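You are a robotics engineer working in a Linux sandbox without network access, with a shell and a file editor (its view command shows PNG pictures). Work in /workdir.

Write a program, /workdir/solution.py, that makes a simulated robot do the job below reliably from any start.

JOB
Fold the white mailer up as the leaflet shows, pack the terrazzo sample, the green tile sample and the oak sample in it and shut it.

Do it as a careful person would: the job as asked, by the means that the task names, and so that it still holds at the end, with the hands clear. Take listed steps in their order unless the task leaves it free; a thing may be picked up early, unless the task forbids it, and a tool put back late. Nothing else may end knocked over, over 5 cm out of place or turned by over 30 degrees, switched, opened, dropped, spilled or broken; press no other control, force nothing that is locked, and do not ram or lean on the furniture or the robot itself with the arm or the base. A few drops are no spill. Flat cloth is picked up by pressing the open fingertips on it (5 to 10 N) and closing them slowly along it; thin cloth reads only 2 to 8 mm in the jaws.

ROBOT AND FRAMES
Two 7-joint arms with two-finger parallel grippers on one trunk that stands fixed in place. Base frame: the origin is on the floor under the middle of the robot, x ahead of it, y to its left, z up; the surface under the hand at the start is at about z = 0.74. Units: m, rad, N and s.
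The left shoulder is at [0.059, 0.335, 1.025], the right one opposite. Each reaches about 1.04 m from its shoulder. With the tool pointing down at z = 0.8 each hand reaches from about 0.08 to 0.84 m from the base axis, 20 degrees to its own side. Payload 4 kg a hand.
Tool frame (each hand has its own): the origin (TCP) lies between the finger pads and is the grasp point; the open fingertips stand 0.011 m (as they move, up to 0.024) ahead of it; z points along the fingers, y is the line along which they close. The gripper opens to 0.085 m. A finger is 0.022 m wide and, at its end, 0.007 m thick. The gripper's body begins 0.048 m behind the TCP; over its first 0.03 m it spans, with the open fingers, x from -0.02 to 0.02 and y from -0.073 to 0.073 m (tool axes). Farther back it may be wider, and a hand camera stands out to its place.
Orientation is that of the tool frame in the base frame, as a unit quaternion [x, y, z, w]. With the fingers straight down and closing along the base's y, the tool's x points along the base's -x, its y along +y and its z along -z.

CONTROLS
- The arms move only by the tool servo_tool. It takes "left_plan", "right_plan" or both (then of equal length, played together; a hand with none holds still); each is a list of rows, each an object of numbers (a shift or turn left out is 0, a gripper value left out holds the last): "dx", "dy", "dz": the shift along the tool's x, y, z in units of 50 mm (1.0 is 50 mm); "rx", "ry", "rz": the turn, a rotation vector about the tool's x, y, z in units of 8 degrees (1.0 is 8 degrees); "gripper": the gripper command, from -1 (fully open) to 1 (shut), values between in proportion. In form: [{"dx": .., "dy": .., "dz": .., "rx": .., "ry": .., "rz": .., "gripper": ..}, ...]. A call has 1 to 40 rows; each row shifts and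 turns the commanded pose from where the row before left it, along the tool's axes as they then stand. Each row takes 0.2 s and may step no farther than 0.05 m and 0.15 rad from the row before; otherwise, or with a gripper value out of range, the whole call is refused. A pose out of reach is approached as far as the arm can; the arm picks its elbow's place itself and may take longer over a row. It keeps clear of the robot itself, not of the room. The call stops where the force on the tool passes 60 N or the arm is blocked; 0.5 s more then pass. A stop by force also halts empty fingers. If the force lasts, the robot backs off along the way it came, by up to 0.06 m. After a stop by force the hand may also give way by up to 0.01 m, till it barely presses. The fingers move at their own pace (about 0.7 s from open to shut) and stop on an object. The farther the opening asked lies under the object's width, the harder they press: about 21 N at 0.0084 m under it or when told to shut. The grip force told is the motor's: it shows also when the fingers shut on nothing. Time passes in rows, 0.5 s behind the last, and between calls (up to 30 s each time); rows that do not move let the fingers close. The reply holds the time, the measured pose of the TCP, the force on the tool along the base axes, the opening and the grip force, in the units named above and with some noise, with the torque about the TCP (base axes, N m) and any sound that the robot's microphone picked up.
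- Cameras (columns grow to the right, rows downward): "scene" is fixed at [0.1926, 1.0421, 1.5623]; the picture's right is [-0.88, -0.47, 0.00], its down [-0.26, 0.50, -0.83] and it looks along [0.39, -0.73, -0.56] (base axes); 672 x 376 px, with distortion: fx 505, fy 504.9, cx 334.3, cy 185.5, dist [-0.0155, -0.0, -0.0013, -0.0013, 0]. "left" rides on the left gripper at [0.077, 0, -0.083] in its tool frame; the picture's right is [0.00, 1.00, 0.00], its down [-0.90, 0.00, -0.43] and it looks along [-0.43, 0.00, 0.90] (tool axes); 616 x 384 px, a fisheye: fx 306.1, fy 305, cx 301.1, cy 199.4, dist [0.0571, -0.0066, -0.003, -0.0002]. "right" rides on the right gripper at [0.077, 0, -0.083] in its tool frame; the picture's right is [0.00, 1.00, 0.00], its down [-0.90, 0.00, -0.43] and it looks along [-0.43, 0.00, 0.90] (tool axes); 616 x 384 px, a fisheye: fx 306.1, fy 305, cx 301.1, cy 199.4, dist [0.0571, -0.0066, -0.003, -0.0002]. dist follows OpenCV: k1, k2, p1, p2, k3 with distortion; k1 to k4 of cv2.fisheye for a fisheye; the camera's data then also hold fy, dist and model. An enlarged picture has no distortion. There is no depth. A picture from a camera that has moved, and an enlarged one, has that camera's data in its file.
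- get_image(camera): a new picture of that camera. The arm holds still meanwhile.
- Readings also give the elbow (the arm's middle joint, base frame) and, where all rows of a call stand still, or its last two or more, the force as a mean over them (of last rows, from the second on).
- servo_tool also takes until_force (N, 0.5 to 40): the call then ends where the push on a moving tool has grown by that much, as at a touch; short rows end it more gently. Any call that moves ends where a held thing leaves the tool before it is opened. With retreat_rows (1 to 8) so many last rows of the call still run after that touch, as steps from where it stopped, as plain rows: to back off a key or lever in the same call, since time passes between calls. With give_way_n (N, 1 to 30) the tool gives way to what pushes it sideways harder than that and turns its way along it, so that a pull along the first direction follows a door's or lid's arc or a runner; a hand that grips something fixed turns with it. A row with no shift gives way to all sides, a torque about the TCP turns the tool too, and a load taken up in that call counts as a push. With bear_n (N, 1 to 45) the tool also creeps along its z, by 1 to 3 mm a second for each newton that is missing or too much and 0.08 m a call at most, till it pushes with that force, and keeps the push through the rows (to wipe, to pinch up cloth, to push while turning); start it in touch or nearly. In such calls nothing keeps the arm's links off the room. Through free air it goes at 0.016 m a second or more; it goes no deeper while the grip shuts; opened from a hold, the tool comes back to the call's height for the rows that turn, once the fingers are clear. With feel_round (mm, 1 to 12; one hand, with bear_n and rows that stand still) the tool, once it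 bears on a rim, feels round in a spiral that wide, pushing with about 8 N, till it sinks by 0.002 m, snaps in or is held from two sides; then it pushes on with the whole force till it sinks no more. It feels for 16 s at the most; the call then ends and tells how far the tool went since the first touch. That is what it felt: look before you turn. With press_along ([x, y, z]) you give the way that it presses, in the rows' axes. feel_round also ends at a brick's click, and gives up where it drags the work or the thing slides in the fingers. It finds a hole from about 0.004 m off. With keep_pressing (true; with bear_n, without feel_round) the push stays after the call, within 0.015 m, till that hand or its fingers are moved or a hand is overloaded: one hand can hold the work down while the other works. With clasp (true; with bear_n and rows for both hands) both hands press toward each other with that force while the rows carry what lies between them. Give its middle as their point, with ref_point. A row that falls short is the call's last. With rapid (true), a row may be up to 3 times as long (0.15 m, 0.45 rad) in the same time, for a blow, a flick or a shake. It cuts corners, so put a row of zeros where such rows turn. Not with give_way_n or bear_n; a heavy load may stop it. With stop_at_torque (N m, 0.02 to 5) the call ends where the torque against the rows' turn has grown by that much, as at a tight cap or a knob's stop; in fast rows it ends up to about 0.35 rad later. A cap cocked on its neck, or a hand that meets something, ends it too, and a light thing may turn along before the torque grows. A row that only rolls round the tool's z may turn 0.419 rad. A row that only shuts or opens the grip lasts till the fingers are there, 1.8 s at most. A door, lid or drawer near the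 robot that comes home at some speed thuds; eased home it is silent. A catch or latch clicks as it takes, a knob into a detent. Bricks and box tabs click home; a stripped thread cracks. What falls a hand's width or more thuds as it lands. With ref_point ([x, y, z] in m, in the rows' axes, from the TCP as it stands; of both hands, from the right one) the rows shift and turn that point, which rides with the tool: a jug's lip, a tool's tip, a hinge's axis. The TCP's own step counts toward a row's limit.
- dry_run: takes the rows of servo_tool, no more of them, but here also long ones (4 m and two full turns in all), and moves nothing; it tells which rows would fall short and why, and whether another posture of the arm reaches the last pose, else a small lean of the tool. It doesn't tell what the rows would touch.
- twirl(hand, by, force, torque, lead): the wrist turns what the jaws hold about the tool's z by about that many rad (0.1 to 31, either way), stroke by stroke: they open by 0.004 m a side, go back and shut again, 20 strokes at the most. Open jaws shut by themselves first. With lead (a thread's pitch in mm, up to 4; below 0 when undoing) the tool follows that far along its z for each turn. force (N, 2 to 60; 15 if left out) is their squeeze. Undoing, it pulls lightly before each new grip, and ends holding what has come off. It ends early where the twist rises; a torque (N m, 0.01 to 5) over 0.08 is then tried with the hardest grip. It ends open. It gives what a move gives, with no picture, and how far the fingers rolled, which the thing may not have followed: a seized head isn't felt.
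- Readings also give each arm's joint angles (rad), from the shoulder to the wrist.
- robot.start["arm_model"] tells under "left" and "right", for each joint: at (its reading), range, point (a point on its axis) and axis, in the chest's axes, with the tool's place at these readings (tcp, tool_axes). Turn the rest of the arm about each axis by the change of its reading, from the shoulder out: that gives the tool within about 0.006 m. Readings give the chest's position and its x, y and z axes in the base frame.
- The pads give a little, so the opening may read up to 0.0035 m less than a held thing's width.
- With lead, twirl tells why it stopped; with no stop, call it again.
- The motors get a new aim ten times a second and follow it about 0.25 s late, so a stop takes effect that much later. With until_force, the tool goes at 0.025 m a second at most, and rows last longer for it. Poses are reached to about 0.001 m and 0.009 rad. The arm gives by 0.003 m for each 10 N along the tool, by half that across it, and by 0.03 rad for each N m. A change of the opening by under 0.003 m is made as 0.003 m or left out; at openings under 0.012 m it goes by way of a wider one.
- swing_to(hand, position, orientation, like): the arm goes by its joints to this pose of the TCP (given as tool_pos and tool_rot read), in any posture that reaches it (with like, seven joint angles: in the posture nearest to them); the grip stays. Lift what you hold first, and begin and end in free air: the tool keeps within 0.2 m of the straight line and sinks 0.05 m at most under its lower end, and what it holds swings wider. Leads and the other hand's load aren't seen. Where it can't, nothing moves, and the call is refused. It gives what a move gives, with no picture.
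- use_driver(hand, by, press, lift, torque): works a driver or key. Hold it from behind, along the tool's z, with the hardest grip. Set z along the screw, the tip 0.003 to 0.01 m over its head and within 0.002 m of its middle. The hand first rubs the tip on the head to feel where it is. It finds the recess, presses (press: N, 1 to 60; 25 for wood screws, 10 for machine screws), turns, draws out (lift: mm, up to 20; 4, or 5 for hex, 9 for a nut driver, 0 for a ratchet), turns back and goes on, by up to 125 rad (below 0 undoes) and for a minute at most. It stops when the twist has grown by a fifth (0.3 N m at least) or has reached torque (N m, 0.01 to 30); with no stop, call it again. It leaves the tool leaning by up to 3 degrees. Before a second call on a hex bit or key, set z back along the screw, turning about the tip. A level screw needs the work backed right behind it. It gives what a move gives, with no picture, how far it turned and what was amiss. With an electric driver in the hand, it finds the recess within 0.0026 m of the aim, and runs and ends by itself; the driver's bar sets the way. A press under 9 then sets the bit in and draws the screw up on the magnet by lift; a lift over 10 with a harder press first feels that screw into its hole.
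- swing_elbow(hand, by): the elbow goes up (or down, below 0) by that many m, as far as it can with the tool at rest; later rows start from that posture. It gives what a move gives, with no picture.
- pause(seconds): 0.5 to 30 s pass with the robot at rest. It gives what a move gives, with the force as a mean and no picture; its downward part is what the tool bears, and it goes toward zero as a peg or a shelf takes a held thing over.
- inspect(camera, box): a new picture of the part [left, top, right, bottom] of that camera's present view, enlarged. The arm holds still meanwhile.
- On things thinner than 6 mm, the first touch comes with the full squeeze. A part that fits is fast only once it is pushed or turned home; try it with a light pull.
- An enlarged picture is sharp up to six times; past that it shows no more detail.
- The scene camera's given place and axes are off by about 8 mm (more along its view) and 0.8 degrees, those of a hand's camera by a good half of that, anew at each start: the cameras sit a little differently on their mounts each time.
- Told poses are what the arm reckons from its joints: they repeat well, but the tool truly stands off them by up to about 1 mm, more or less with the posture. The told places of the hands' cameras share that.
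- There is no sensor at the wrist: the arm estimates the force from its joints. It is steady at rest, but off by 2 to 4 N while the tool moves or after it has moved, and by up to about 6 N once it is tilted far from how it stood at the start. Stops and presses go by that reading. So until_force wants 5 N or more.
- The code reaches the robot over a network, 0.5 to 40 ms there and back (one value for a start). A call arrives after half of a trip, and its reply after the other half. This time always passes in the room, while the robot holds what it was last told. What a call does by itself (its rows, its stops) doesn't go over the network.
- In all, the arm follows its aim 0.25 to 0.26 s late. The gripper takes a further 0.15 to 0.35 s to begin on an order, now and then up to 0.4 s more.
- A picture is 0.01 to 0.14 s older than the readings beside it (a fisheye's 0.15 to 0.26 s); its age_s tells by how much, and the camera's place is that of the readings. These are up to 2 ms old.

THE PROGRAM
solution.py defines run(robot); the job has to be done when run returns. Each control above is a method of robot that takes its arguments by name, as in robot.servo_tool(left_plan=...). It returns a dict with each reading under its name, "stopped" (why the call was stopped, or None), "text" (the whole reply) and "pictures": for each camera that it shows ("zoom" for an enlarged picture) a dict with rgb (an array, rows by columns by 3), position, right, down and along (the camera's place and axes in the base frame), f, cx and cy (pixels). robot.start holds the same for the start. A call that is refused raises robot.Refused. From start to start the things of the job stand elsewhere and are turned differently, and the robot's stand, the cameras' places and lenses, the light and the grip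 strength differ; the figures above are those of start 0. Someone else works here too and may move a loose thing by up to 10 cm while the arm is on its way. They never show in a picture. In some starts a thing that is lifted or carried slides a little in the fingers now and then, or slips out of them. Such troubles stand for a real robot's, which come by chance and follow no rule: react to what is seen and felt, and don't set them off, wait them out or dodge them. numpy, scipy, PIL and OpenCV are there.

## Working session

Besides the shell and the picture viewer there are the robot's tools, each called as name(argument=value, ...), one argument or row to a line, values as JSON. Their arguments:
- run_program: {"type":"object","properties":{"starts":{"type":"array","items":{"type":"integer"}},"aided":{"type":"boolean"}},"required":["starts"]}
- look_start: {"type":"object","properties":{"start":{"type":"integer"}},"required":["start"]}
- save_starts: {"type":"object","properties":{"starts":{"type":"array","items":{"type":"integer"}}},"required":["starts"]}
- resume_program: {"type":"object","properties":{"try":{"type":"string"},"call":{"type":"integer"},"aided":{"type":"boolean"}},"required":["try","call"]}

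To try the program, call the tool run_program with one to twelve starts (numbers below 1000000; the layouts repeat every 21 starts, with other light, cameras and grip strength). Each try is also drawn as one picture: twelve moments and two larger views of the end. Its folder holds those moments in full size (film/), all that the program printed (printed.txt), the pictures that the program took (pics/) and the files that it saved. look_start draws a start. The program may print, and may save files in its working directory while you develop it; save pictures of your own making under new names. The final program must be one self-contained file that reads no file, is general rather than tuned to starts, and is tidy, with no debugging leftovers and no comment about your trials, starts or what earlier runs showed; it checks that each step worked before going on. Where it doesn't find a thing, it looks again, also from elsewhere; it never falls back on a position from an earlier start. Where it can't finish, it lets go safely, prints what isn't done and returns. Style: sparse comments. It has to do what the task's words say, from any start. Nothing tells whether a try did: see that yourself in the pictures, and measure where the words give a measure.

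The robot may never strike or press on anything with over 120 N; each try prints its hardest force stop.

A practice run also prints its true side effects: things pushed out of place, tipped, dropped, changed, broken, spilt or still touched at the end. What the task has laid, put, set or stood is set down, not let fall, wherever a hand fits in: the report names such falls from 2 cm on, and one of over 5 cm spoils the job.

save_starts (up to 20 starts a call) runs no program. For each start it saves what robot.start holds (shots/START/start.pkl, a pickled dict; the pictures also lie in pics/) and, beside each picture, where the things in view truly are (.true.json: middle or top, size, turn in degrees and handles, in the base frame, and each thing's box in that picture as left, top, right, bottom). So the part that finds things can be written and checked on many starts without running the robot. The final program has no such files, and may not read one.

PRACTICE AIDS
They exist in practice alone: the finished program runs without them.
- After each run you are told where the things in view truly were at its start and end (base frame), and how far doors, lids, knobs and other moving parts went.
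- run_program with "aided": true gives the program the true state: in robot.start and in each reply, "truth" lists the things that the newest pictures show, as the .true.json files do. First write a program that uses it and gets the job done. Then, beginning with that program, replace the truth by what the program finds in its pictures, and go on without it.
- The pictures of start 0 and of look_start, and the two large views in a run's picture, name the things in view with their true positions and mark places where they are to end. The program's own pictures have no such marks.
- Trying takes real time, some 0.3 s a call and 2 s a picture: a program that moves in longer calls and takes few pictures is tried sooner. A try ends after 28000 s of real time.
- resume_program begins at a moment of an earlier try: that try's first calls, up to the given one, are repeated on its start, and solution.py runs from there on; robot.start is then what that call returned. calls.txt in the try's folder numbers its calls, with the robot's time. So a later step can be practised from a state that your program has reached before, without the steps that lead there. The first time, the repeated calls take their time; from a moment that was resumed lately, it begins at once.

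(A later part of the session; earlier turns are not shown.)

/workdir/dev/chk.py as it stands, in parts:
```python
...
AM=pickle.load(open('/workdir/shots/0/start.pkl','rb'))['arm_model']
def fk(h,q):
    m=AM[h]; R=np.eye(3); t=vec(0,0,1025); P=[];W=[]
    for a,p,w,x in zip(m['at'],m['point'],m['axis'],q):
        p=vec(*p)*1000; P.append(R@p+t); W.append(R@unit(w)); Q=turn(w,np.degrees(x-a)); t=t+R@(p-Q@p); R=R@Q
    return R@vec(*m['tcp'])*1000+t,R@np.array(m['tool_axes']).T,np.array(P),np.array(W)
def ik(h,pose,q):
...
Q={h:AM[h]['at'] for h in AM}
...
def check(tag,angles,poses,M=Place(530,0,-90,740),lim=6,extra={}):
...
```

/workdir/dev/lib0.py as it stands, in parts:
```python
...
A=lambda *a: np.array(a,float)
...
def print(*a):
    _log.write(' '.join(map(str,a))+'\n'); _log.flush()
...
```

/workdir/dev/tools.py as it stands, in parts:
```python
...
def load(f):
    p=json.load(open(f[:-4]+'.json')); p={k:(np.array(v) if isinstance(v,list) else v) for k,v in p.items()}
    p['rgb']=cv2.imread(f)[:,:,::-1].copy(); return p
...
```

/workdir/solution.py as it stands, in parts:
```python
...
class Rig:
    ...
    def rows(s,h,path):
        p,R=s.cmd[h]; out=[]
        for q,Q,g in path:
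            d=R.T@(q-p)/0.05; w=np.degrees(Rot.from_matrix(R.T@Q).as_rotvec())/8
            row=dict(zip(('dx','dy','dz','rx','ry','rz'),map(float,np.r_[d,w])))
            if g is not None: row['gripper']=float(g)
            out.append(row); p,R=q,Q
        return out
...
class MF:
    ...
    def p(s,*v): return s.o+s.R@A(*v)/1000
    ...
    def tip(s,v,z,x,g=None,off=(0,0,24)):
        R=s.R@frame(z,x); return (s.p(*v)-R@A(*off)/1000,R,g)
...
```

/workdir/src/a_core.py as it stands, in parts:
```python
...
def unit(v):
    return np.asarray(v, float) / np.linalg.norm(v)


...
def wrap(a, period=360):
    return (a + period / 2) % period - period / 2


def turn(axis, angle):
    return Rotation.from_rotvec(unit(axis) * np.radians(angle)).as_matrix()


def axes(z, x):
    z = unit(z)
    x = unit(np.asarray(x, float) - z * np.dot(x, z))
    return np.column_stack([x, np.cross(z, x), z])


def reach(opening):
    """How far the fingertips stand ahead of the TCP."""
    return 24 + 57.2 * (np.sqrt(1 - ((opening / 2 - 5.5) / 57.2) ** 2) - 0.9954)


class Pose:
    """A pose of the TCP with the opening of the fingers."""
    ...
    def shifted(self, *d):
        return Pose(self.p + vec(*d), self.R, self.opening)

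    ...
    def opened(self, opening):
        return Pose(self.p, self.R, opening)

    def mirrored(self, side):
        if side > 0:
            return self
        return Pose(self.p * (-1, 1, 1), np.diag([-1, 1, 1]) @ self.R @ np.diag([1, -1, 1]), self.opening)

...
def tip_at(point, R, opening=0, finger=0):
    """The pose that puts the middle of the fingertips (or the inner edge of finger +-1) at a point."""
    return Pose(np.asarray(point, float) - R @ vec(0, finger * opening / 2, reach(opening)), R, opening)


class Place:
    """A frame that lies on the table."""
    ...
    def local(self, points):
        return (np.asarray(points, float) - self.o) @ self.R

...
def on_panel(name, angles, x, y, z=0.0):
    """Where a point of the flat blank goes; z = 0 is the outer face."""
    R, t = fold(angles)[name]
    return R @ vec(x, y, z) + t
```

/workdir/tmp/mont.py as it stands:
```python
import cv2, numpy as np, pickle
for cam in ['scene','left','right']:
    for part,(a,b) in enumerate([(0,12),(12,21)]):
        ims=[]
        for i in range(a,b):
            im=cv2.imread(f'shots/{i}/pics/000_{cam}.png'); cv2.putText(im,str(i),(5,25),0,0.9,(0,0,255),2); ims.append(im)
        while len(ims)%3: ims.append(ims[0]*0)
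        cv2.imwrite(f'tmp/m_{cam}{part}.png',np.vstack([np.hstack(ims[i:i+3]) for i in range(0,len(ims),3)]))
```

```bash
cd /workdir; cat dev/lib0.py; cat dev/mk.sh; cat dev/l; cat dev/mont.py; cat dev/tools.py
```

```text
import numpy as np, json
from scipy.spatial.transform import Rotation as Rot
np.set_printoptions(precision=4, suppress=True, linewidth=200)
A=lambda *a: np.array(a,float)
def unit(v): v=np.asarray(v,float); return v/np.linalg.norm(v)
def rot(axis,deg): return Rot.from_rotvec(unit(axis)*np.radians(deg)).as_matrix()
def frame(z,x):
    z=unit(z); x=unit(np.asarray(x,float)-z*np.dot(x,z)); return np.column_stack([x,np.cross(z,x),z])
class Rig:
    def __init__(s,robot):
        s.r=robot; s.last=robot.start; s.cmd={}; s.truth={}; s.note(robot.start)
        for h in ('left','right'): s.cmd[h]=s.pose(h)
    def note(s,r):
        if 'left_tool_pos' in r: s.last=r
        t=r.get('truth')
        if t:
            if isinstance(t,dict): t=t.get('things',t)
            for k in t: s.truth[k['name'].replace('white mailer ','')]=k
        return r
    def pose(s,h): return np.array(s.last[h+'_tool_pos']),Rot.from_quat(s.last[h+'_tool_rot']).as_matrix()
    def force(s,h): return np.array(s.last[h+'_wrist_force'])
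    def rows(s,h,path):
        p,R=s.cmd[h]; out=[]
        for q,Q,g in path:
            d=R.T@(q-p)/0.05; w=np.degrees(Rot.from_matrix(R.T@Q).as_rotvec())/8
            row=dict(zip(('dx','dy','dz','rx','ry','rz'),map(float,np.r_[d,w])))
            if g is not None: row['gripper']=float(g)
            out.append(row); p,R=q,Q
        return out
    def interp(s,h,wps,step=0.03,turn=0.12):
        p,R=s.cmd[h]; out=[]
        for q,Q,g in wps:
            w=Rot.from_matrix(R.T@Q).as_rotvec()
            n=max(1,int(np.ceil(max(np.linalg.norm(q-p)/step,np.linalg.norm(w)/turn))))
            for i in range(1,n+1): out.append((p+(q-p)*i/n,R@Rot.from_rotvec(w*i/n).as_matrix(),g))
            p,R=q,Q
        return out
    def go(s,step=0.03,turn=0.12,opt={},**w):
        paths={h:s.interp(h,v,step,turn) for h,v in w.items()}
        n=max(map(len,paths.values()))
        for h in paths: paths[h]+=[paths[h][-1]]*(n-len(paths[h]))
        for i in range(0,n,40):
            a={h+'_plan':s.rows(h,v[i:i+40]) for h,v in paths.items()}
            r=s.note(s.r.servo_tool(**a,**opt))
            for h,v in paths.items(): s.cmd[h]=v[i:i+40][-1][:2]
            bad=[l for l in r['text'].split('\n') if 'out of reach' in l]
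            if r['stopped'] or bad:
                print('STOP',r['stopped'],bad)
                for h in paths: s.cmd[h]=s.pose(h)
                break
        return r
    def look(s,c='scene'): return s.note(s.r.get_image(camera=c))
    def zoom(s,c,b): return s.note(s.r.inspect(camera=c,box=[int(x) for x in b]))
    def angles(s): return ' '.join('%s=%.1f'%(''.join(w[0] for w in k.split()).upper() if k!='lid' else 'LID',v['now']) for k,v in sorted(s.truth.items()) if 'now' in v and abs(v['now'])>=.5)
def project(pic,P):
    d=np.atleast_2d(P)-pic['position']; x=d@pic['right']; y=d@pic['down']; z=d@pic['along']
    x=x/z; y=y/z; k=pic.get('dist'); 
    if pic.get('model')=='fisheye':
        r=np.maximum(np.hypot(x,y),1e-9); t=np.arctan(r); s=t*(1+k[0]*t**2+k[1]*t**4+k[2]*t**6+k[3]*t**8)/r; x,y=x*s,y*s
    elif pic.get('model')=='radial':
        r2=x*x+y*y; s=1+k[0]*r2+k[1]*r2*r2; x,y=x*s+2*k[2]*x*y+k[3]*(r2+2*x*x),y*s+k[2]*(r2+2*y*y)+2*k[3]*x*y
    return np.column_stack([pic['cx']+pic['f']*x,pic['cy']+pic.get('fy',pic['f'])*y])

GEO={'mailer':(0,0),'back wall':(0,86),'front wall':(0,-86),'left outer wall':(-128,0),'right outer wall':(128,0)}
PIV={'back wall':(0,51.6),'front wall':(0,-51.6),'left outer wall':(-93.3,0),'right outer wall':(93.3,0)}
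class MF:
    def __init__(s,x,y,a,z=.74): s.o=A(x,y,z); s.R=rot([0,0,1],np.degrees(a))
    def p(s,*v): return s.o+s.R@A(*v)/1000
    def inv(s,p): return s.R.T@(p-s.o)*1000
    def tip(s,v,z,x,g=None,off=(0,0,24)):
        R=s.R@frame(z,x); return (s.p(*v)-R@A(*off)/1000,R,g)
def swing(g,h,wp,like=None):
    k={} if like is None else {'like':list(map(float,like))}
    r=g.note(g.r.swing_to(hand=h,position=list(map(float,wp[0])),orientation=list(map(float,Rot.from_matrix(wp[1]).as_quat())),**k)); g.cmd[h]=g.pose(h); return r
_log=open('log.txt','w') if __name__!='lib0' else __import__('sys').stdout
def print(*a):
    _log.write(' '.join(map(str,a))+'\n'); _log.flush()
def st(g,M,tag='',hs=('left','right'),off=(0,0,24)):
    o=tag
    for h in hs:
        p,R=g.pose(h); o+=' | %s tip %s F %s'%(h[0],np.round(M.inv(p+R@A(*off)/1000),1),np.round(M.R.T@g.force(h),1))
    print('%.1f'%g.last['time_s'],o,*[l for l in g.last['text'].split('\n') if 'sound' in l or 'hear' in l])
def tr(g,c='scene'):
    g.truth={}; g.look(c); m=g.truth.get('white mailer',{}); print('   T:',g.angles(),m.get('centre'),m.get('yaw'),m.get('tilt'))
def fitM(g):
    # mailer pose from truth of base-attached pivots
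    T=g.truth; P=[(0,0),(0,3.8)]; Q=[T['white mailer']['centre'][:2],T['inside']['top'][:2]] if 'inside' in T else [T['white mailer']['centre'][:2]]*2
    for k,v in PIV.items():
        if k in T: P.append(v); Q.append(T[k]['pivot'][:2])
    P=np.array(P)/1000; Q=np.array(Q); p=P-P.mean(0); q=Q-Q.mean(0)
    a=np.radians(T['white mailer']['yaw'])
    if len(P)>3:
        b=np.arctan2((p[:,0]*q[:,1]-p[:,1]*q[:,0]).sum(),(p*q).sum()); a+=np.clip((b-a+np.pi)%(2*np.pi)-np.pi,-.008,.008)
    t=Q.mean(0)-rot([0,0,1],np.degrees(a))[:2,:2]@P.mean(0)
    return MF(t[0],t[1],a)
#!/bin/bash
# mk.sh start file
cd /workdir; (cat dev/lib0.py; python3 -c "
import json;print('POSE=',json.load(open('/workdir/tmp/poses.json'))['$1'])"; cat dev/$2) > solution.py; python3 -m py_compile solution.py
#!/bin/bash
cd /workdir; cat $(ls -d runs/* | tail -1)/log.txt
import cv2, numpy as np, sys, glob
def mont(fs,out,cols=3,w=672,h=384):
    ims=[]
    for f in fs:
        im=cv2.imread(f); s=min(w/im.shape[1],h/im.shape[0]); im=cv2.resize(im,None,fx=s,fy=s,interpolation=cv2.INTER_AREA if s<1 else cv2.INTER_CUBIC)
        c=np.zeros((h,w,3),np.uint8); c[:im.shape[0],:im.shape[1]]=im[:h,:w]
        cv2.putText(c,f.split('/')[-1][:-4],(4,16),0,0.55,(0,0,255),2); ims.append(c)
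    while len(ims)%cols: ims.append(ims[0]*0)
    cv2.imwrite(out,np.vstack([np.hstack(ims[i:i+cols]) for i in range(0,len(ims),cols)]))
if __name__=='__main__':
    # mont.py cols width files...
    cols=int(sys.argv[1]); w=int(sys.argv[2]); mont(sys.argv[3:],'/workdir/tmp/a.png',cols,w,int(w*384/672))
import cv2, json, glob, numpy as np, sys
sys.path.insert(0,'/workdir/dev')
from lib0 import *
def load(f):
    p=json.load(open(f[:-4]+'.json')); p={k:(np.array(v) if isinstance(v,list) else v) for k,v in p.items()}
    p['rgb']=cv2.imread(f)[:,:,::-1].copy(); return p
def ortho(pic,o,ex,ey,xs,ys):
    X,Y=np.meshgrid(xs,ys); P=o+X.reshape(-1,1)*ex+Y.reshape(-1,1)*ey
    uv=project(pic,P).astype(np.float32).reshape(*X.shape,2)
    im=cv2.remap(pic['rgb'],uv[...,0],uv[...,1],cv2.INTER_LINEAR)
    h,w=pic['rgb'].shape[:2]; ok=(uv[...,0]>1)&(uv[...,0]<w-2)&(uv[...,1]>1)&(uv[...,1]<h-2)
    return im,ok
```

View /workdir/start0/pics/000_scene.png

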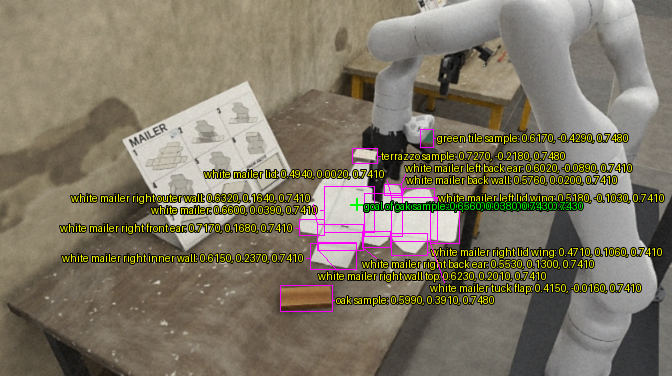

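```bash
cd /workdir; cat dev/e6.py; cat tmp/poses.json; ls shots/8 shots/8/pics; python3 - <<'E'
import json
t=json.load(open('/workdir/shots/8/pics/000_scene.true.json')) if True else None
print(json.dumps(t)[:3000])
E
```

```text
def run(robot):
    g=Rig(robot); tr(g,'right'); M=fitM(g); M0=MF(*POSE)
    hz=(0.6,0.1,-0.8)
    g.cmd['left']=M0.tip((-70,30,-12),hz,(0,-1,0),1)[:2]
    def f(y,z,lean=20): return M.tip((30,y,z),(0,np.sin(np.radians(lean)),-np.cos(np.radians(lean))),(-1,0,0),1)
    g.go(right=[f(-135,45)]*5)
    def arc(a0,a1,r=55,d=7): return [f(-51.6-r*np.cos(u)-d*np.sin(u),1.5+r*np.sin(u)-d*np.cos(u),20) for u in np.radians(np.linspace(a0,a1,8))]
    for a,t in ((140,0),(140,0),(140,0),(140,3),(140,10),(140,30),(140,30),(148,0),(148,30)):
        g.go(right=arc(45,a),step=.015); st(g,M,'a%d t%d'%(a,t),('right',)); tr(g,'right')
        if t: robot.pause(seconds=t); tr(g,'right')
        g.go(right=arc(a,45),step=.015); tr(g,'right')
    robot.pause(seconds=30); tr(g,'right')
{"0": [0.6597984016412523, 0.03908320173427173, 1.7941428087799784], "1": [0.6887401708107034, -0.11137173481911541, 1.8525172234839375], "2": [0.5975565489710192, -0.01737830763545909, -1.681063770821819], "3": [0.576680869208182, 0.040463682994653416, -2.0320722504869], "4": [0.5677772579123428, 0.1536988576664628, -1.877560564924227], "5": [0.5770410973202432, -0.10594986867302636, 0.6312943588317121], "6": [0.6033357488599582, 0.07838591537707315, -1.5068154517493642], "7": [0.5658417238189261, -0.04200047309742005, -1.9101744725671759], "8": [0.5452237777900437, 0.0006656315601026435, -1.423344313384675], "9": [0.5480754685274799, 0.02505280387371194, -1.4040431589554958], "10": [0.5321046322830658, -0.08025360967215983, -1.3740474121609125], "11": [0.5959311000927011, 0.03141664698323041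, -1.2255734485494307], "12": [0.5497838244735264, -0.08521297405111528, -1.992690565408755], "13": [0.5737206155367461, -0.020707366675634296, -1.3484816025923463], "14": [0.5758363571471875, -0.02412130369654874, -1.517517431320447], "15": [0.5892437510294869, -0.05821090892914459, -1.5018228464029562], "16": [0.5767862989103157, -0.091622761925362, -1.124340155803084], "17": [0.5721481357217161, 0.11732230883135907, -2.8365208714530303], "18": [0.5579320907620721, -0.17744562138604286, -1.7325343553301011], "19": [0.5707917958231533, 0.10133631124119113, -2.141030430306132], "20": [0.6635882786910413, -0.042739421592788054, 2.289195512480167]}shots/8:
pics
start.pkl

shots/8/pics:
000_left.json
000_left.png
000_left.true.json
000_right.json
000_right.png
000_right.true.json
000_scene.json
000_scene.png
000_scene.true.json
{"time_s": 0.0, "things": [{"name": "white mailer", "centre": [0.545, 0.001, 0.741], "size": [0.186, 0.103, 0.003], "yaw": -82.0, "tilt": 0, "foot_top_z": [0.74, 0.743], "box": [232, 184, 288, 250]}, {"name": "terrazzo sample", "centre": [0.824, -0.17, 0.748], "size": [0.1, 0.052, 0.016], "yaw": 51.0, "tilt": 0, "foot_top_z": [0.74, 0.756], "box": [359, 224, 391, 265]}, {"name": "white mailer inside", "top": [0.549, 0.001, 0.743], "size": [0.142, 0.076], "yaw": -82.0}, {"name": "green tile sample", "centre": [0.622, -0.301, 0.748], "size": [0.105, 0.05, 0.016], "yaw": 170.0, "tilt": 0, "foot_top_z": [0.74, 0.756], "box": [288, 300, 335, 327]}, {"name": "oak sample", "centre": [0.793, 0.312, 0.748], "size": [0.11, 0.052, 0.016], "yaw": 171.0, "tilt": 0, "foot_top_z": [0.74, 0.756], "box": [302, 113, 336, 130]}, {"name": "white mailer right inner wall", "centre": [0.575, -0.2, 0.741], "handles": [[0.579, -0.226, 0.741]], "moves": "turns", "axis": [-0.99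, -0.15, 0.0], "pivot": [0.57, -0.167, 0.741], "now": -0.0, "shut_open": [90.0, 0.0], "box": [260, 260, 306, 299]}, {"name": "white mailer right wall top", "centre": [0.569, -0.163, 0.741], "moves": "turns", "axis": [-0.99, -0.15, 0.0], "pivot": [0.569, -0.16, 0.741], "now": -0.0, "shut_open": [90.0, 0.0], "box": [259, 258, 297, 275]}, {"name": "white mailer right front ear", "centre": [0.478, -0.123, 0.741], "handles": [[0.484, -0.139, 0.741]], "moves": "turns", "axis": [-0.99, -0.15, 0.0], "pivot": [0.472, -0.101, 0.741], "now": -0.0, "shut_open": [90.0, 0.0], "box": [224, 250, 254, 273]}, {"name": "white mailer right outer wall", "centre": [0.564, -0.126, 0.741], "moves": "turns", "axis": [-0.99, -0.15, 0.0], "pivot": [0.559, -0.092, 0.741], "now": -0.0, "shut_open": [90.0, 0.0], "box": [250, 235, 298, 274]}, {"name": "white mailer left front ear", "centre": [0.445, 0.1, 0.741], "handles": [[0.446, 0.117, 0.741]], "moves": "turns", "axis": [0.99, 0.15, 0.0], "pivot": [0.446, 0.077, 0.741], "now": -0.0, "shut_open": [90.0, 0.0], "box": [208, 185, 231, 204]}, {"name": "white mailer left inner wall", "centre": [0.516, 0.201, 0.741], "handles": [[0.512, 0.227, 0.741]], "moves": "turns", "axis": [0.99, 0.15, 0.0], "pivot": [0.52, 0.168, 0.741], "now": -0.0, "shut_open": [90.0, 0.0], "box": [223, 151, 258, 176]}, {"name": "white mailer left wall top", "centre": [0.521, 0.165, 0.741], "moves": "turns", "axis": [0.99, 0.15, 0.0], "pivot": [0.521, 0.161, 0.741], "now": -0.0, "shut_open": [90.0, 0.0], "box": [227, 166, 258, 177]}, {"name": "white mailer left outer wall", "centre": [0.526, 0.127, 0.741], "moves": "turns", "axis": [0.99, 0.15, 0.0], "pivot": [0.532, 0.093, 0.741], "now": -0.0, "shut_open": [90.0, 0.0], "box": [226, 167, 267, 195]}, {"name": "white mailer right back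 ear", "centre": [0.645, -0.098, 0.741], "handles": [[0.644, -0.116, 0.741]], "moves": "turns", "axis": [-0.99, -0.15, 0.0], "pivot": [0.644, -0.076, 0.741], "now": 0.0, "shut_open": [90.0, 0.0], "box": [289, 226, 313, 249]}, {"name
```

```bash
cd /workdir; cat > src/b_rig.py <<'E'

# ---------------------------------------------------------------- the robot


def split(R, side):
    """Lean (a rotation vector) and camera bearing of a tool, the bearing within the wrist's range."""
    axis = np.cross(-EZ, R[:, 2])
    lean = axis * np.arctan2(np.linalg.norm(axis), -R[2, 2]) / max(np.linalg.norm(axis), 1e-9)
    x = Rotation.from_rotvec(-lean).apply(R[:, 0])
    return np.r_[lean, np.radians((np.degrees(np.arctan2(side * x[1], -x[0])) + 50) % 360 - 50)]


def join(parts, side):
    return Rotation.from_rotvec(parts[:3]).as_matrix() @ axes(-EZ, (-np.cos(parts[3]), side * np.sin(parts[3]), 0))


class Rig:
    """Keeps the commanded poses, since the robot's rows are steps from them."""

    def __init__(self, robot):
        self.robot, self.state = robot, robot.start
        self.aim = {side: self.pose(side) for side in HAND}

    def call(self, name, **arguments):
        reply = getattr(self.robot, name)(**arguments)
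        if 'left_tool_pos' in reply:
            self.state = reply
        return reply

    def read(self, side, name):
        return np.array(self.state[f'{HAND[side]}_{name}'], float)

    def pose(self, side):
        return Pose(1000 * self.read(side, 'tool_pos'), Rotation.from_quat(self.read(side, 'tool_rot')).as_matrix(),
                    1000 * float(self.read(side, 'opening')))

    def force(self, side):
        return self.read(side, 'wrist_force')

    def settle(self, side):
        """Takes the measured pose as the commanded one. Only for a hand that touches nothing."""
        self.aim[side] = self.pose(side).opened(self.aim[side].opening)

    def steps(self, side, path, pace):
        poses, last = [], self.aim[side]
        for goal in path:
            a, b = split(last.R, side), split(goal.R, side)
            swing = np.degrees(np.linalg.norm(b[:3] - a[:3]))
            size = max(np.linalg.norm(goal.p - last.p) / pace, swing / 7)
            n = max(1, int(np.ceil(max(size, np.degrees(abs(b[3] - a[3])) / 8))))
            while True:
                part = [Pose(last.p + (goal.p - last.p) * t, join(a + (b - a) * t, side), goal.opening)
                        for t in np.arange(1, n + 1) / n]
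                turns = [Rotation.from_matrix(u.R.T @ v.R).magnitude() for u, v in zip([last] + part, part)]
                if max(turns) < 0.147:
                    break
                n += 1
            poses += part
            last = goal
        return poses

    def move(self, paths, pace=35, **options):
        """Takes each hand through its poses at pace mm a row. True if no row was cut short."""
        poses = {side: self.steps(side, path, pace) for side, path in paths.items()}
        n = max(map(len, poses.values()))
        for first in range(0, n, 40):
            plans = {}
            for side, path in poses.items():
                plans[HAND[side] + '_plan'] = rows = []
                for i in range(first, min(first + 40, n)):
                    last, goal = self.aim[side], path[min(i, len(path) - 1)]
                    step = np.r_[last.R.T @ (goal.p - last.p) / 50,
                                 Rotation.from_matrix(last.R.T @ goal.R).as_rotvec(degrees=True) / 8,
                                 np.clip(1 - goal.opening / 42.5, -1, 1)]
                    rows.append(dict(zip(('dx', 'dy', 'dz', 'rx', 'ry', 'rz', 'gripper'), map(float, step))))
                    self.aim[side] = goal
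            reply = self.call('servo_tool', **plans, **options)
            if reply['stopped'] or 'out of reach' in reply['text']:
                for side in paths:
                    self.settle(side)
                return False
        return True

    def go(self, side, *path, **options):
        return self.move({side: path}, **options)

    def pause(self, seconds):
        self.call('pause', seconds=seconds)

    def picture(self, camera):
        return self.call('get_image', camera=camera)['pictures'][camera]
E
cat > dev/dev.py <<'E'

# ================= dev harness
import builtins
_log=open('log.txt','w')
def print(*a):
    _log.write(' '.join(map(str,a))+'\n'); _log.flush()
np.set_printoptions(precision=1,suppress=True,linewidth=200)
TRUTH={}; NCALL=[0]
_call=Rig.call
def call(self,name,**a):
    r=_call(self,name,**a); NCALL[0]+=1
    for k in (r.get('truth') or []): TRUTH[k['name'].replace('white mailer ','')]=k
    bad=[l for l in r['text'].split('\n') if 'out of reach' in l or 'sound' in l or 'hear' in l or 'click' in l]
    if r['stopped'] or bad: print('   !! call',NCALL[0]+CALL0,name,r['stopped'],bad)
    return r
Rig.call=call
TN={'front wall':'front','back wall':'back','lid':'lid','tuck flap':'tuck'}
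for s,h in HAND.items():
    for a,b in (('front ear','front ear'),('back ear','back ear'),('lid wing','wing'),('outer wall','outer'),('wall top','top'),('inner wall','inner')): TN[h+' '+a]=(b,s)
PIV={'back wall':(0,51.6),'front wall':(0,-51.6),'left outer wall':(-93.3,0),'right outer wall':(93.3,0)}
def nm(n): return n if isinstance(n,str) else {'front ear':'fe','back ear':'be'}.get(n[0],n[0])+'RL'[n[1]<0]
def true_state():
    T=TRUTH; m=T['white mailer']; P=[(0,0)]; Q=[m['centre'][:2]]
    for k,v in PIV.items():
        if k in T: P.append(v); Q.append(T[k]['pivot'][:2])
    P=np.array(P,float); Q=np.array(Q)*1000; p=P-P.mean(0); q=Q-Q.mean(0); a=m['yaw']
    if len(P)>2: a+=np.clip(wrap(np.degrees(np.arctan2((p[:,0]*q[:,1]-p[:,1]*q[:,0]).sum(),(p*q).sum()))-a),-.45,.45)
    t=Q.mean(0)-turn(EZ,a)[:2,:2]@P.mean(0)
    return Place(t[0],t[1],a,740),{TN[k]:v['now'] for k,v in T.items() if k in TN}
def tr(rig,tag='',cams=('scene',)):
    TRUTH.clear()
    for c in cams: rig.picture(c)
    m=TRUTH.get('white mailer',{})
    print('#%d'%(NCALL[0]+CALL0),tag,'T:',' '.join('%s=%.0f'%(nm(TN[k]),v['now']) for k,v in sorted(TRUTH.items()) if k in TN and abs(v['now'])>=1),m.get('centre'),m.get('yaw'),m.get('tilt'))
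def st(rig,M,tag='',sides=(1,-1)):
    print('#%d %.0fs'%(NCALL[0]+CALL0,rig.state['time_s']),tag,*['| %s %s o%.0f F%s j67 %s'%(HAND[s][0],M.local(rig.pose(s).tip()),rig.pose(s).opening,M.R.T@rig.force(s),np.degrees(rig.read(s,'joint angles')[5:]).round().astype(int)) for s in sides])
E
cat > dev/b <<'E'
#!/bin/bash
# b [exp.py] [CALL0] : build solution.py (with dev harness + experiment if given)
cd /workdir
python3 - "$@" <<'P'
import sys,glob
s='\n'.join(open(f).read() for f in sorted(glob.glob('src/*.py')))
if len(sys.argv)>1:
    s+='\nCALL0=%s\n'%(sys.argv[2] if len(sys.argv)>2 else 0)+open('dev/dev.py').read()+open('dev/'+sys.argv[1]).read()
open('solution.py','w').write(s); compile(s,'solution.py','exec')
P
E
chmod +x dev/b; cat runs/012_start9/calls.txt | head -5; python3 - <<'E'
import pickle
s=pickle.load(open('/workdir/shots/8/start.pkl','rb')); print(s.keys()); print(s['arm_model']['right']['range']); print(s['text'][:1500])
E
```

```text
1 2.9 s servo_tool
2 4.4 s servo_tool
3 6.1 s servo_tool
4 8.6 s servo_tool
5 9.9 s servo_tool
dict_keys(['stopped', 'text', 'time_s', 'left_tool_pos', 'left_tool_rot', 'left_wrist_force', 'left_torque', 'left_opening', 'left_grip_force', 'left_joint angles', 'left_elbow', 'right_tool_pos', 'right_tool_rot', 'right_wrist_force', 'right_torque', 'right_opening', 'right_grip_force', 'right_joint angles', 'right_elbow', 'chest position', 'chest axes', 'pictures', 'arm_model'])
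[[-3.05433, 3.05433], [-2.19911, 2.19911], [-3.05433, 3.05433], [0.03491, 2.53073], [-3.05433, 3.05433], [-2.04204, 2.04204], [-3.05433, 3.05433]]
time_s: 0.0
left_tool_pos: [0.4239, 0.178, 1.0791]
left_tool_rot: [0.001, 1.0, 0.0, 0.001]
left_wrist_force: [0.0, 0.0, 0.0]
left_torque: [0.0, 0.0, 0.0]
left_opening: 0.0851
left_grip_force: 0.1
left_joint angles: [-0.101, 0.257, -0.646, 1.511, 0.155, 1.424, 2.592]
left_elbow: [0.1619, 0.3469, 1.433]
right_tool_pos: [0.4695, -0.2756, 1.0316]
right_tool_rot: [0.003, 1.0, 0.001, 0.001]
right_wrist_force: [0.0, 0.0, 0.0]
right_torque: [0.0, 0.0, 0.0]
right_opening: 0.0851
right_grip_force: 0.0
right_joint angles: [-0.686, 0.656, -1.433, 1.564, 0.651, 1.491, 2.367]
right_elbow: [0.248, -0.4981, 1.362]
chest position: [-0.0002, 0.0, 1.0249]
chest axes: [[1.0, -0.0004, 0.0], [0.0004, 1.0, 0.0], [0.0, 0.0, 1.0]]
```

```bash
cd /workdir; ls -la src dev/b dev/dev.py
```

```text
-rwxr-xr-x 1 agent agent  418 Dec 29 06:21 dev/b
-rw-r--r-- 1 agent agent 2205 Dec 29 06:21 dev/dev.py

src:
total 20
drwxr-xr-x  2 agent agent 4096 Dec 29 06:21 .
drwxr-xr-x 10 agent agent 4096 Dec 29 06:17 ..
-rw-r--r--  1 agent agent 5029 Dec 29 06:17 a_core.py
-rw-r--r--  1 agent agent 3953 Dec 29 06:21 b_rig.py
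```

```bash
cd /workdir; cat > dev/t2.py <<'E'
from chk import *
import chk
M0=Place(530,0,-90,740)
def warm(side,pose):
    h=HAND[side]; q=AM[h]['at']; p,R,_,_=fk(h,q); a,b=split(R,side),split(M0(pose).R,side)
    for t in np.linspace(0,1,14): q,e=ik(h,Pose(p+(M0(pose).p-p)*t,join(a+(b-a)*t,side),0),q)
    chk.Q[h]=q
if __name__=='__main__':
  n=unit((20.5,59.5,0))
  H=tip_at((-20,-22,3),axes((0,.1,-1),(0,-1,0)),60); warm(-1,H)
  for cam in (1,-1):
    R=axes(-EZ*cos(8)-n*sin(8),cam*np.cross(n,EZ)); f=int(np.sign(R[:,1]@n))
    for th in (0,20,35):
        a={'front':86,'back':th}; P=tip_at(on_panel('back',a,105,205.1)+(0,0,.3),R,85,f)
        if th==0: warm(1,P)
        check('cam%d th%d'%(cam,th),a,{1:P,-1:H})
  R=axes((-.35,-.25,-1),EX); f=int(np.sign(R[1,1]))
  H2=tip_at((-156,0,3),axes((.15,0,-1),(-1,0,0)),60)
  for th in (13,40,70,95,46,70,95,120,145):
    a={'front':86,'back':th}; p=on_panel('back',a,100,205); rad=vec(0,cos(th),sin(th))
    P=tip_at(p+20*R[:,2] if rad@R[:,1]*f>0 else p-20*rad,R,50,f)
    if th==13: warm(1,P)
    if th==46: H=H2; warm(-1,H)
    check('th%d'%th,a,{1:P,-1:H})
  print('ears')
  H=tip_at((-30,-18,3),axes((0.1,.05,-1),(0,-1,0)),60); warm(-1,H)
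  R=axes((-sin(60),0,-cos(60)),EZ)
  for ph in (45,70,90,120,147):
    a={'front':86,'back':86,('front ear',1):ph,('back ear',1):ph}
    P=tip_at((90+38*cos(ph),0,18),R,max(0,2*(51.6-1.5-38*sin(ph)-6.5)))
    if ph==45: warm(1,P)
    check('ph%d o%d'%(ph,P.opening),a,{1:P,-1:H})
E
cd dev; python3 t2.py
```

```text
cam1 th0 r[j4 26 j6 86 j7 -137] pad-1/table -1 pad-1/wingR 0.0 bk-1/table 5 l[j4 90 j6 42 j7 114] pad+1/table 2 pad+1/base -1.1 pad-1/table 2 pad-1/base -1.1 hands 111 arm 148
cam1 th20 r[j4 28 j6 89 j7 -138] pad-1/wingR 0.1 l[j4 90 j6 42 j7 114] pad+1/table 2 pad+1/base -1.1 pad-1/table 2 pad-1/base -1.1 hands 96 arm 149
cam1 th35 r[j4 34 j6 89 j7 -141] pad-1/wingR 0.1 l[j4 90 j6 42 j7 114] pad+1/table 2 pad+1/base -1.1 pad-1/table 2 pad-1/base -1.1 hands 86 arm 154
cam-1 th0 r[j4 26 j6 86 j7 42] pad+1/table -1 pad+1/wingR 0.0 bk+1/table 5 l[j4 90 j6 42 j7 114] pad+1/table 2 pad+1/base -1.1 pad-1/table 2 pad-1/base -1.1 hands 111 arm 148
cam-1 th20 r[j4 28 j6 89 j7 41] pad+1/wingR 0.1 l[j4 90 j6 42 j7 114] pad+1/table 2 pad+1/base -1.1 pad-1/table 2 pad-1/base -1.1 hands 96 arm 149
cam-1 th35 r[j4 35 j6 89 j7 38] pad+1/wingR 0.1 l[j4 90 j6 42 j7 114] pad+1/table 2 pad+1/base -1.1 pad-1/table 2 pad-1/base -1.1 hands 86 arm 154
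th13 r[j4 10 j6 96 j7 -107] pad+1/wingR -0.3 pad-1/wingR -1.4 bk-1/wingR 2.6 l[j4 90 j6 42 j7 113] pad+1/table 2 pad+1/base -1.1 pad-1/table 2 pad-1/base -1.1 hands 149 arm 201
th40 r[j4 30 j6 90 j7 -114] pad-1/lid 5.5 pad-1/wingR -1.5 bk-1/wingR 4.0 l[j4 90 j6 42 j7 113] pad+1/table 2 pad+1/base -1.1 pad-1/table 2 pad-1/base -1.1 hands 123 arm 197
th70 r[j4 53 j6 81 j7 -121] pad-1/lid 2.0 pad-1/wingR -0.5 l[j4 90 j6 43 j7 113] pad+1/table 2 pad+1/base -1.1 pad-1/table 2 pad-1/base -1.1 hands 86 arm 138
th95 r[j4 70 j6 72 j7 -124] pad-1/wingR -1.2 l[j4 90 j6 43 j7 113] pad+1/table 2 pad+1/base -1.1 pad-1/table 2 pad-1/base -1.1 hands 59 arm 102
th46 r[j4 35 j6 88 j7 -116] pad-1/lid 5.3 pad-1/wingR -1.5 bk-1/wingR 4.4 l[j4 97 j6 35 j7 -121] pad+1/table 1 pad+1/outerL -0.6 pad+1/topL -1.4 pad+1/innerL 2.0 pad-1/table 1 pad-1/outerL -0.6 pad-1/topL -1.4 pad-1/innerL 2.0 hands 215 arm 286
th70 r[j4 53 j6 81 j7 -121] pad-1/lid 2.0 pad-1/wingR -0.5 l[j4 97 j6 35 j7 -121] pad+1/table 1 pad+1/outerL -0.6 pad+1/topL -1.4 pad+1/innerL 2.0 pad-1/table 1 pad-1/outerL -0.6 pad-1/topL -1.4 pad-1/innerL 2.0 hands 203 arm 256
th95 r[j4 70 j6 72 j7 -124] pad-1/wingR -1.2 l[j4 97 j6 35 j7 -121] pad+1/table 1 pad+1/outerL -0.6 pad+1/topL -1.4 pad+1/innerL 2.0 pad-1/table 1 pad-1/outerL -0.6 pad-1/topL -1.4 pad-1/innerL 2.0 hands 208 arm 248
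th120 r[j4 84 j6 63 j7 -126] pad-1/wingR -1.4 l[j4 97 j6 35 j7 -121] pad+1/table 1 pad+1/outerL -0.6 pad+1/topL -1.4 pad+1/innerL 2.0 pad-1/table 1 pad-1/outerL -0.6 pad-1/topL -1.4 pad-1/innerL 2.0 body/wingL 6.0 box/wingL -1.5 hands 205 arm 252
th145 r[j4 96 j6 53 j7 -128] pad-1/wingR -1.4 bk-1/wingR 5.8 l[j4 97 j6 35 j7 -121] pad+1/table 1 pad+1/outerL -0.6 pad+1/topL -1.4 pad+1/innerL 2.0 pad-1/table 1 pad-1/outerL -0.6 pad-1/topL -1.4 pad-1/innerL 2.0 hands 207 arm 268
ears
ph45 o33 r[j4 97 j6 34 j7 119] pad+1/backearR -1.5 pad+1/outerR 5.5 bk+1/backearR -1.5 pad-1/frontearR -1.5 pad-1/outerR 5.5 bk-1/frontearR -1.5 l[j4 91 j6 38 j7 123] pad+1/table -1 pad+1/base -1.5 bk+1/table 5 pad-1/table 5 pad-1/base 2.4 hands 91 arm 243
ph70 o15 r[j4 97 j6 32 j7 119] pad+1/backearR -1.5 pad+1/outerR 5.5 bk+1/backearR -0.8 pad-1/frontearR -1.5 pad-1/outerR 5.5 bk-1/frontearR -0.8 l[j4 91 j6 38 j7 123] pad+1/table -1 pad+1/base -1.5 bk+1/table 5 pad-1/table 5 pad-1/base 2.4 hands 79 arm 232
ph90 o11 r[j4 98 j6 31 j7 119] pad+1/base 5.9 pad+1/backearR -1.4 pad+1/outerR 5.5 bk+1/backearR 0.4 pad-1/base 5.9 pad-1/frontearR -1.4 pad-1/outerR 5.5 bk-1/frontearR 0.4 l[j4 91 j6 38 j7 123] pad+1/table -1 pad+1/base -1.5 bk+1/table 5 pad-1/table 5 pad-1/base 2.4 hands 67 arm 222
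ph120 o21 r[j4 98 j6 28 j7 118] pad+1/base 5.5 pad+1/backearR -1.4 bk+1/backearR -1.4 pad-1/base 5.5 pad-1/frontearR -1.4 bk-1/frontearR -1.4 l[j4 91 j6 38 j7 122] pad+1/table -1 pad+1/base -1.5 bk+1/table 5 pad-1/table 5 pad-1/base 2.4 hands 50 arm 206
ph147 o45 r[j4 98 j6 27 j7 118] pad+1/base 5.5 pad+1/backearR -1.4 bk+1/backearR -1.4 knk+1/back 2.9 knk+1/backearR 2.3 pad-1/base 5.5 pad-1/frontearR -1.4 bk-1/frontearR -1.4 knk-1/front 2.9 knk-1/frontearR 2.3 l[j4 91 j6 38 j7 122] pad+1/table -1 pad+1/base -1.5 bk+1/table 5 pad-1/table 5 pad-1/base 2.4 hands 40 arm 196
```

```bash
cd /workdir; cat > src/d_moves.py <<'E'

# ---------------------------------------------------------------- moves on the mailer

UPRIGHT = axes(-EZ, -EY)
HOME = tip_at((200, -40, 210), UPRIGHT, 85)
GIVE_ALONG, GIVE_ACROSS = 0.5, 0.9  # mm per N at the fingertips


def lowest(pose):
    return min((pose.p + pose.R @ vec(x, y, reach(pose.opening)))[2]
               for x in (-11, 11) for y in (-pose.opening / 2 - 5, pose.opening / 2 + 5))


def resting(x, y, R, opening, height=CARD):
    """The pose in which the fingertips just touch a level face."""
    pose = tip_at((x, y, height), R, opening)
    return pose.shifted(0, 0, height - lowest(pose))


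def pressing(pose, force):
    """The aim that makes a resting hand push straight down."""
    z = pose.R[:, 2]
    return pose.shifted(*(force * (-EZ * GIVE_ACROSS - z * z[2] * (GIVE_ALONG - GIVE_ACROSS))))


def hooked(edge, outward, R, opening, finger, depth):
    """The pose in which a finger's inner face lies behind a panel's edge and overlaps it by depth."""
    steep = finger * R[:, 1] @ outward > 0
    return tip_at(edge + depth * (R[:, 2] if steep else -outward), R, opening, finger)
E
cat > dev/x1.py <<'E'
def slide(rig,A,B):
    mid=A.yaw+wrap(B.yaw-A.yaw)/2; R0=turn(EZ,-mid)
    P={s:resting(*(R0@vec(0,-s*100,0))[:2],R0@axes(-EZ,EX),0) for s in HAND}
    rig.move({s:[A(P[s].shifted(0,-0,150)),A(P[s].shifted(0,0,6))] for s in HAND})
    rig.move({s:[A(pressing(P[s],10))] for s in HAND},pace=4); st(rig,A,'press')
    way=[Place(A.x+(B.x-A.x)*t,A.y+(B.y-A.y)*t,A.yaw+wrap(B.yaw-A.yaw)*t,A.z) for t in np.linspace(0,1,12)[1:]]
    rig.move({s:[W(pressing(P[s],10)) for W in way] for s in HAND},pace=12); st(rig,B,'slid')
    rig.move({s:[B(P[s].shifted(0,0,5)),B(P[s].shifted(0,0,150))] for s in HAND})
def home(rig,M,sides=(1,-1)):
    rig.move({s:[M(HOME.mirrored(s))] for s in sides})
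def survey(rig,tag=''):
    tr(rig,tag,('left','right')); return true_state()
def hold(rig,M,s,pose,force):
    pose=pose.mirrored(s)
    rig.go(s,M(pose.shifted(0,0,130)),M(pose.shifted(0,0,6))); rig.go(s,M(pressing(pose,force)),pace=5); return pose
def unhold(rig,M,s,pose):
    rig.go(s,M(pose.shifted(0,0,4)),pace=6); rig.go(s,M(pose.shifted(0,0,130)),M(HOME.mirrored(s)))
def front(rig,M):
    H=hold(rig,M,-1,resting(20,30,axes((-.2,0,-1),(0,1,0)),0),30)
    R=axes((-.3,sin(25),-cos(25)),(-1,0,0))
    def at(a,out=0):
        u=vec(0,-cos(a),sin(a)); return M(hooked(on_panel('front',{'front':a},55,-120.3)+out*u,u,R,40,-1,12))
    rig.go(1,at(0,8).shifted(0,0,100),at(0,8)); st(rig,M,'hook')
    rig.go(1,*[at(a,-4) for a in (0,10,20,30)],pace=5); st(rig,M,'30'); tr(rig,'',('right',))
    rig.go(1,*[at(a) for a in range(40,146,7)],pace=8); st(rig,M,'145'); tr(rig,'',('right',))
    rig.pause(8)
    rig.go(1,*[at(a) for a in range(145,70,-10)],at(72).shifted(0,0,70),M(HOME),pace=20)
    unhold(rig,M,-1,H)
def back1(rig,M):
    H=hold(rig,M,-1,resting(20,-20,axes((0,.08,-1),(0,-1,0)),60),35)
    n=unit((20.5,59.5,0)); R=axes(-EZ*cos(8)-n*sin(8),np.cross(n,EZ)); f=int(np.sign(R[:,1]@n))
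    def at(a,out):
        return M(tip_at(on_panel('back',{'back':a},*(vec(105,205.1,0)+out*n)[:2])+(0,0,1),R,85,f))
    rig.go(1,at(0,6).shifted(0,0,100),at(0,6).shifted(0,0,8)); rig.go(1,at(0,6),pace=3); st(rig,M,'down')
    rig.go(1,at(0,-9),pace=3); st(rig,M,'preload')
    rig.go(1,*[at(a,-9) for a in range(3,37,3)],pace=10); st(rig,M,'36'); tr(rig,'',('right',))
    rig.go(1,at(36,30),at(4,20)); tr(rig,'released',('right',))
    def at2(a,out=0):
        u=vec(0,cos(a),sin(a)); return M(hooked(on_panel('back',{'back':a},105,205.1)+out*u,u,R,85,f,20))
    rig.go(1,*[at2(a,-5) for a in range(10,96,5)],pace=15); st(rig,M,'95'); tr(rig,'',('right',))
    rig.go(1,*[at2(a,0) for a in range(90,40,-10)],at2(40,20),at2(40,20).shifted(0,-60,100),M(HOME))
    unhold(rig,M,-1,H)
def back2(rig,M):
    H=hold(rig,M,-1,resting(148,-24,axes((-.38,.15,-1),(1,0,0)),26),20)
    R=axes((-.25,-.2,-1),EX); f=int(np.sign(R[1,1]))
    def at(a,out=0):
        u=vec(0,cos(a),sin(a)); return M(hooked(on_panel('back',{'back':a},103,210)+out*u,u,R,85,f,25))
    rig.go(1,at(35,12).shifted(0,0,90),at(35,12))
    rig.go(1,*[at(a,-4) for a in range(40,151,5)],pace=15); st(rig,M,'150'); tr(rig,'',('right','scene'))
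    rig.pause(8)
    rig.go(1,*[at(a) for a in range(145,70,-10)],at(72).shifted(0,-100,0),M(HOME),pace=25)
    unhold(rig,M,-1,H)
def run(robot):
    rig=Rig(robot); M,_=survey(rig)
    B=Place(530,0,-90,740); slide(rig,M,B); home(rig,B); M,_=survey(rig,'slid')
    front(rig,M); M,_=survey(rig,'front')
    back1(rig,M); M,_=survey(rig,'back1')
    back2(rig,M); M,_=survey(rig,'back2')
E
dev/b x1.py
```

```text
(no output)
```

run_program(
  starts=[8],
  aided=true,
)

```text
start 8: the program ran to its end; ended at 157 s after 52 calls; force stops 0; side effects: none; picture: runs/013_start8/film.png
truly, at the start (base frame, m): white mailer middle [0.545, 0.001, 0.741], turned -82.0 degrees; terrazzo sample middle [0.824, -0.17, 0.748], turned 51.0 degrees; white mailer inside top [0.549, 0.001, 0.743], turned -82.0 degrees; green tile sample middle [0.622, -0.301, 0.748], turned 170.0 degrees; oak sample middle [0.793, 0.312, 0.748], turned 171.0 degrees; white mailer right inner wall middle [0.575, -0.2, 0.741], turned to -0.0 degrees (shut 90.0, open 0.0); white mailer right wall top middle [0.569, -0.163, 0.741], turned to -0.0 degrees (shut 90.0, open 0.0); white mailer right front ear middle [0.478, -0.123, 0.741], turned to -0.0 degrees (shut 90.0, open 0.0); white mailer right outer wall middle [0.564, -0.126, 0.741], turned to -0.0 degrees (shut 90.0, open 0.0); white mailer left front ear middle [0.445, 0.1, 0.741], turned to -0.0 degrees (shut 90.0, open 0.0); white mailer left inner wall middle [0.516, 0.201, 0.741], turned to -0.0 degrees (shut 90.0, open 0.0); white mailer left wall top middle [0.521, 0.165, 0.741], turned to -0.0 degrees (shut 90.0, open 0.0); white mailer left outer wall middle [0.526, 0.127, 0.741], turned to -0.0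 degrees (shut 90.0, open 0.0); white mailer right back ear middle [0.645, -0.098, 0.741], turned to 0.0 degrees (shut 90.0, open 0.0); white mailer front wall middle [0.46, -0.012, 0.741], turned to -0.0 degrees (shut 90.0, open 0.0); white mailer left back ear middle [0.612, 0.124, 0.741], turned to 0.0 degrees (shut 90.0, open 0.0)
truly, at the end (base frame, m): white mailer middle [0.544, -0.001, 0.742], turned -84.0 degrees; terrazzo sample middle [0.824, -0.17, 0.748], turned 51.0 degrees; white mailer inside top [0.548, 0.0, 0.743], turned -84.0 degrees; green tile sample middle [0.622, -0.301, 0.748], turned 170.0 degrees; oak sample middle [0.793, 0.312, 0.748], turned 171.0 degrees; white mailer right front ear middle [0.498, -0.119, 0.774], turned to -0.4 degrees (shut 90.0, open 0.0); white mailer left front ear middle [0.475, 0.106, 0.774], turned to -1.0 degrees (shut 90.0, open 0.0); white mailer right inner wall middle [0.564, -0.202, 0.742], turned to -0.0 degrees (shut 90.0, open 0.0); white mailer left inner wall middle [0.524, 0.201, 0.742], turned to -0.0 degrees (shut 90.0, open 0.0); white mailer right wall top middle [0.561, -0.166, 0.742], turned to 0.0 degrees (shut 90.0, open 0.0); white mailer left wall top middle [0.528, 0.164, 0.742], turned to 0.5 degrees (shut 90.0, open 0.0); white mailer right outer wall middle [0.557, -0.128, 0.742], turned to 0.0 degrees (shut 90.0, open 0.0); white mailer left outer wall middle [0.531, 0.127, 0.742], turned to -0.0 degrees (shut 90.0, open 0.0); white mailer right back ear middle [0.64, -0.104, 0.742], turned to 0.0 degrees (shut 90.0, open 0.0); white mailer left back ear middle [0.617, 0.12, 0.742], turned to 0.0 degrees (shut 90.0, open 0.0); white mailer front wall middle [0.486, -0.006, 0.775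], turned to 78.6 degrees (shut 90.0, open 0.0)
truly, parts that move: white mailer right inner wall turns from 90 (shut) to 0 (open) degrees: -0 at the start, -0 to -0 on the way, -0 at the end; white mailer right wall top turns from 90 (shut) to 0 (open) degrees: -0 at the start, -0 to -0 on the way, 0 at the end; white mailer right front ear turns from 90 (shut) to 0 (open) degrees: -0 at the start, -6.6 to -0 on the way, -0.4 at the end; white mailer right outer wall turns from 90 (shut) to 0 (open) degrees: -0 at the start, -0 to 0.1 on the way, 0 at the end; white mailer left front ear turns from 90 (shut) to 0 (open) degrees: -0 at the start, -6.6 to -0 on the way, -1 at the end; white mailer left inner wall turns from 90 (shut) to 0 (open) degrees: -0 at the start, -0 to -0 on the way, -0 at the end; white mailer left wall top turns from 90 (shut) to 0 (open) degrees: -0 at the start, -0 to 0.5 on the way, 0.5 at the end; white mailer left outer wall turns from 90 (shut) to 0 (open) degrees: -0 at the start, -0.1 to 0.1 on the way, -0 at the end
```

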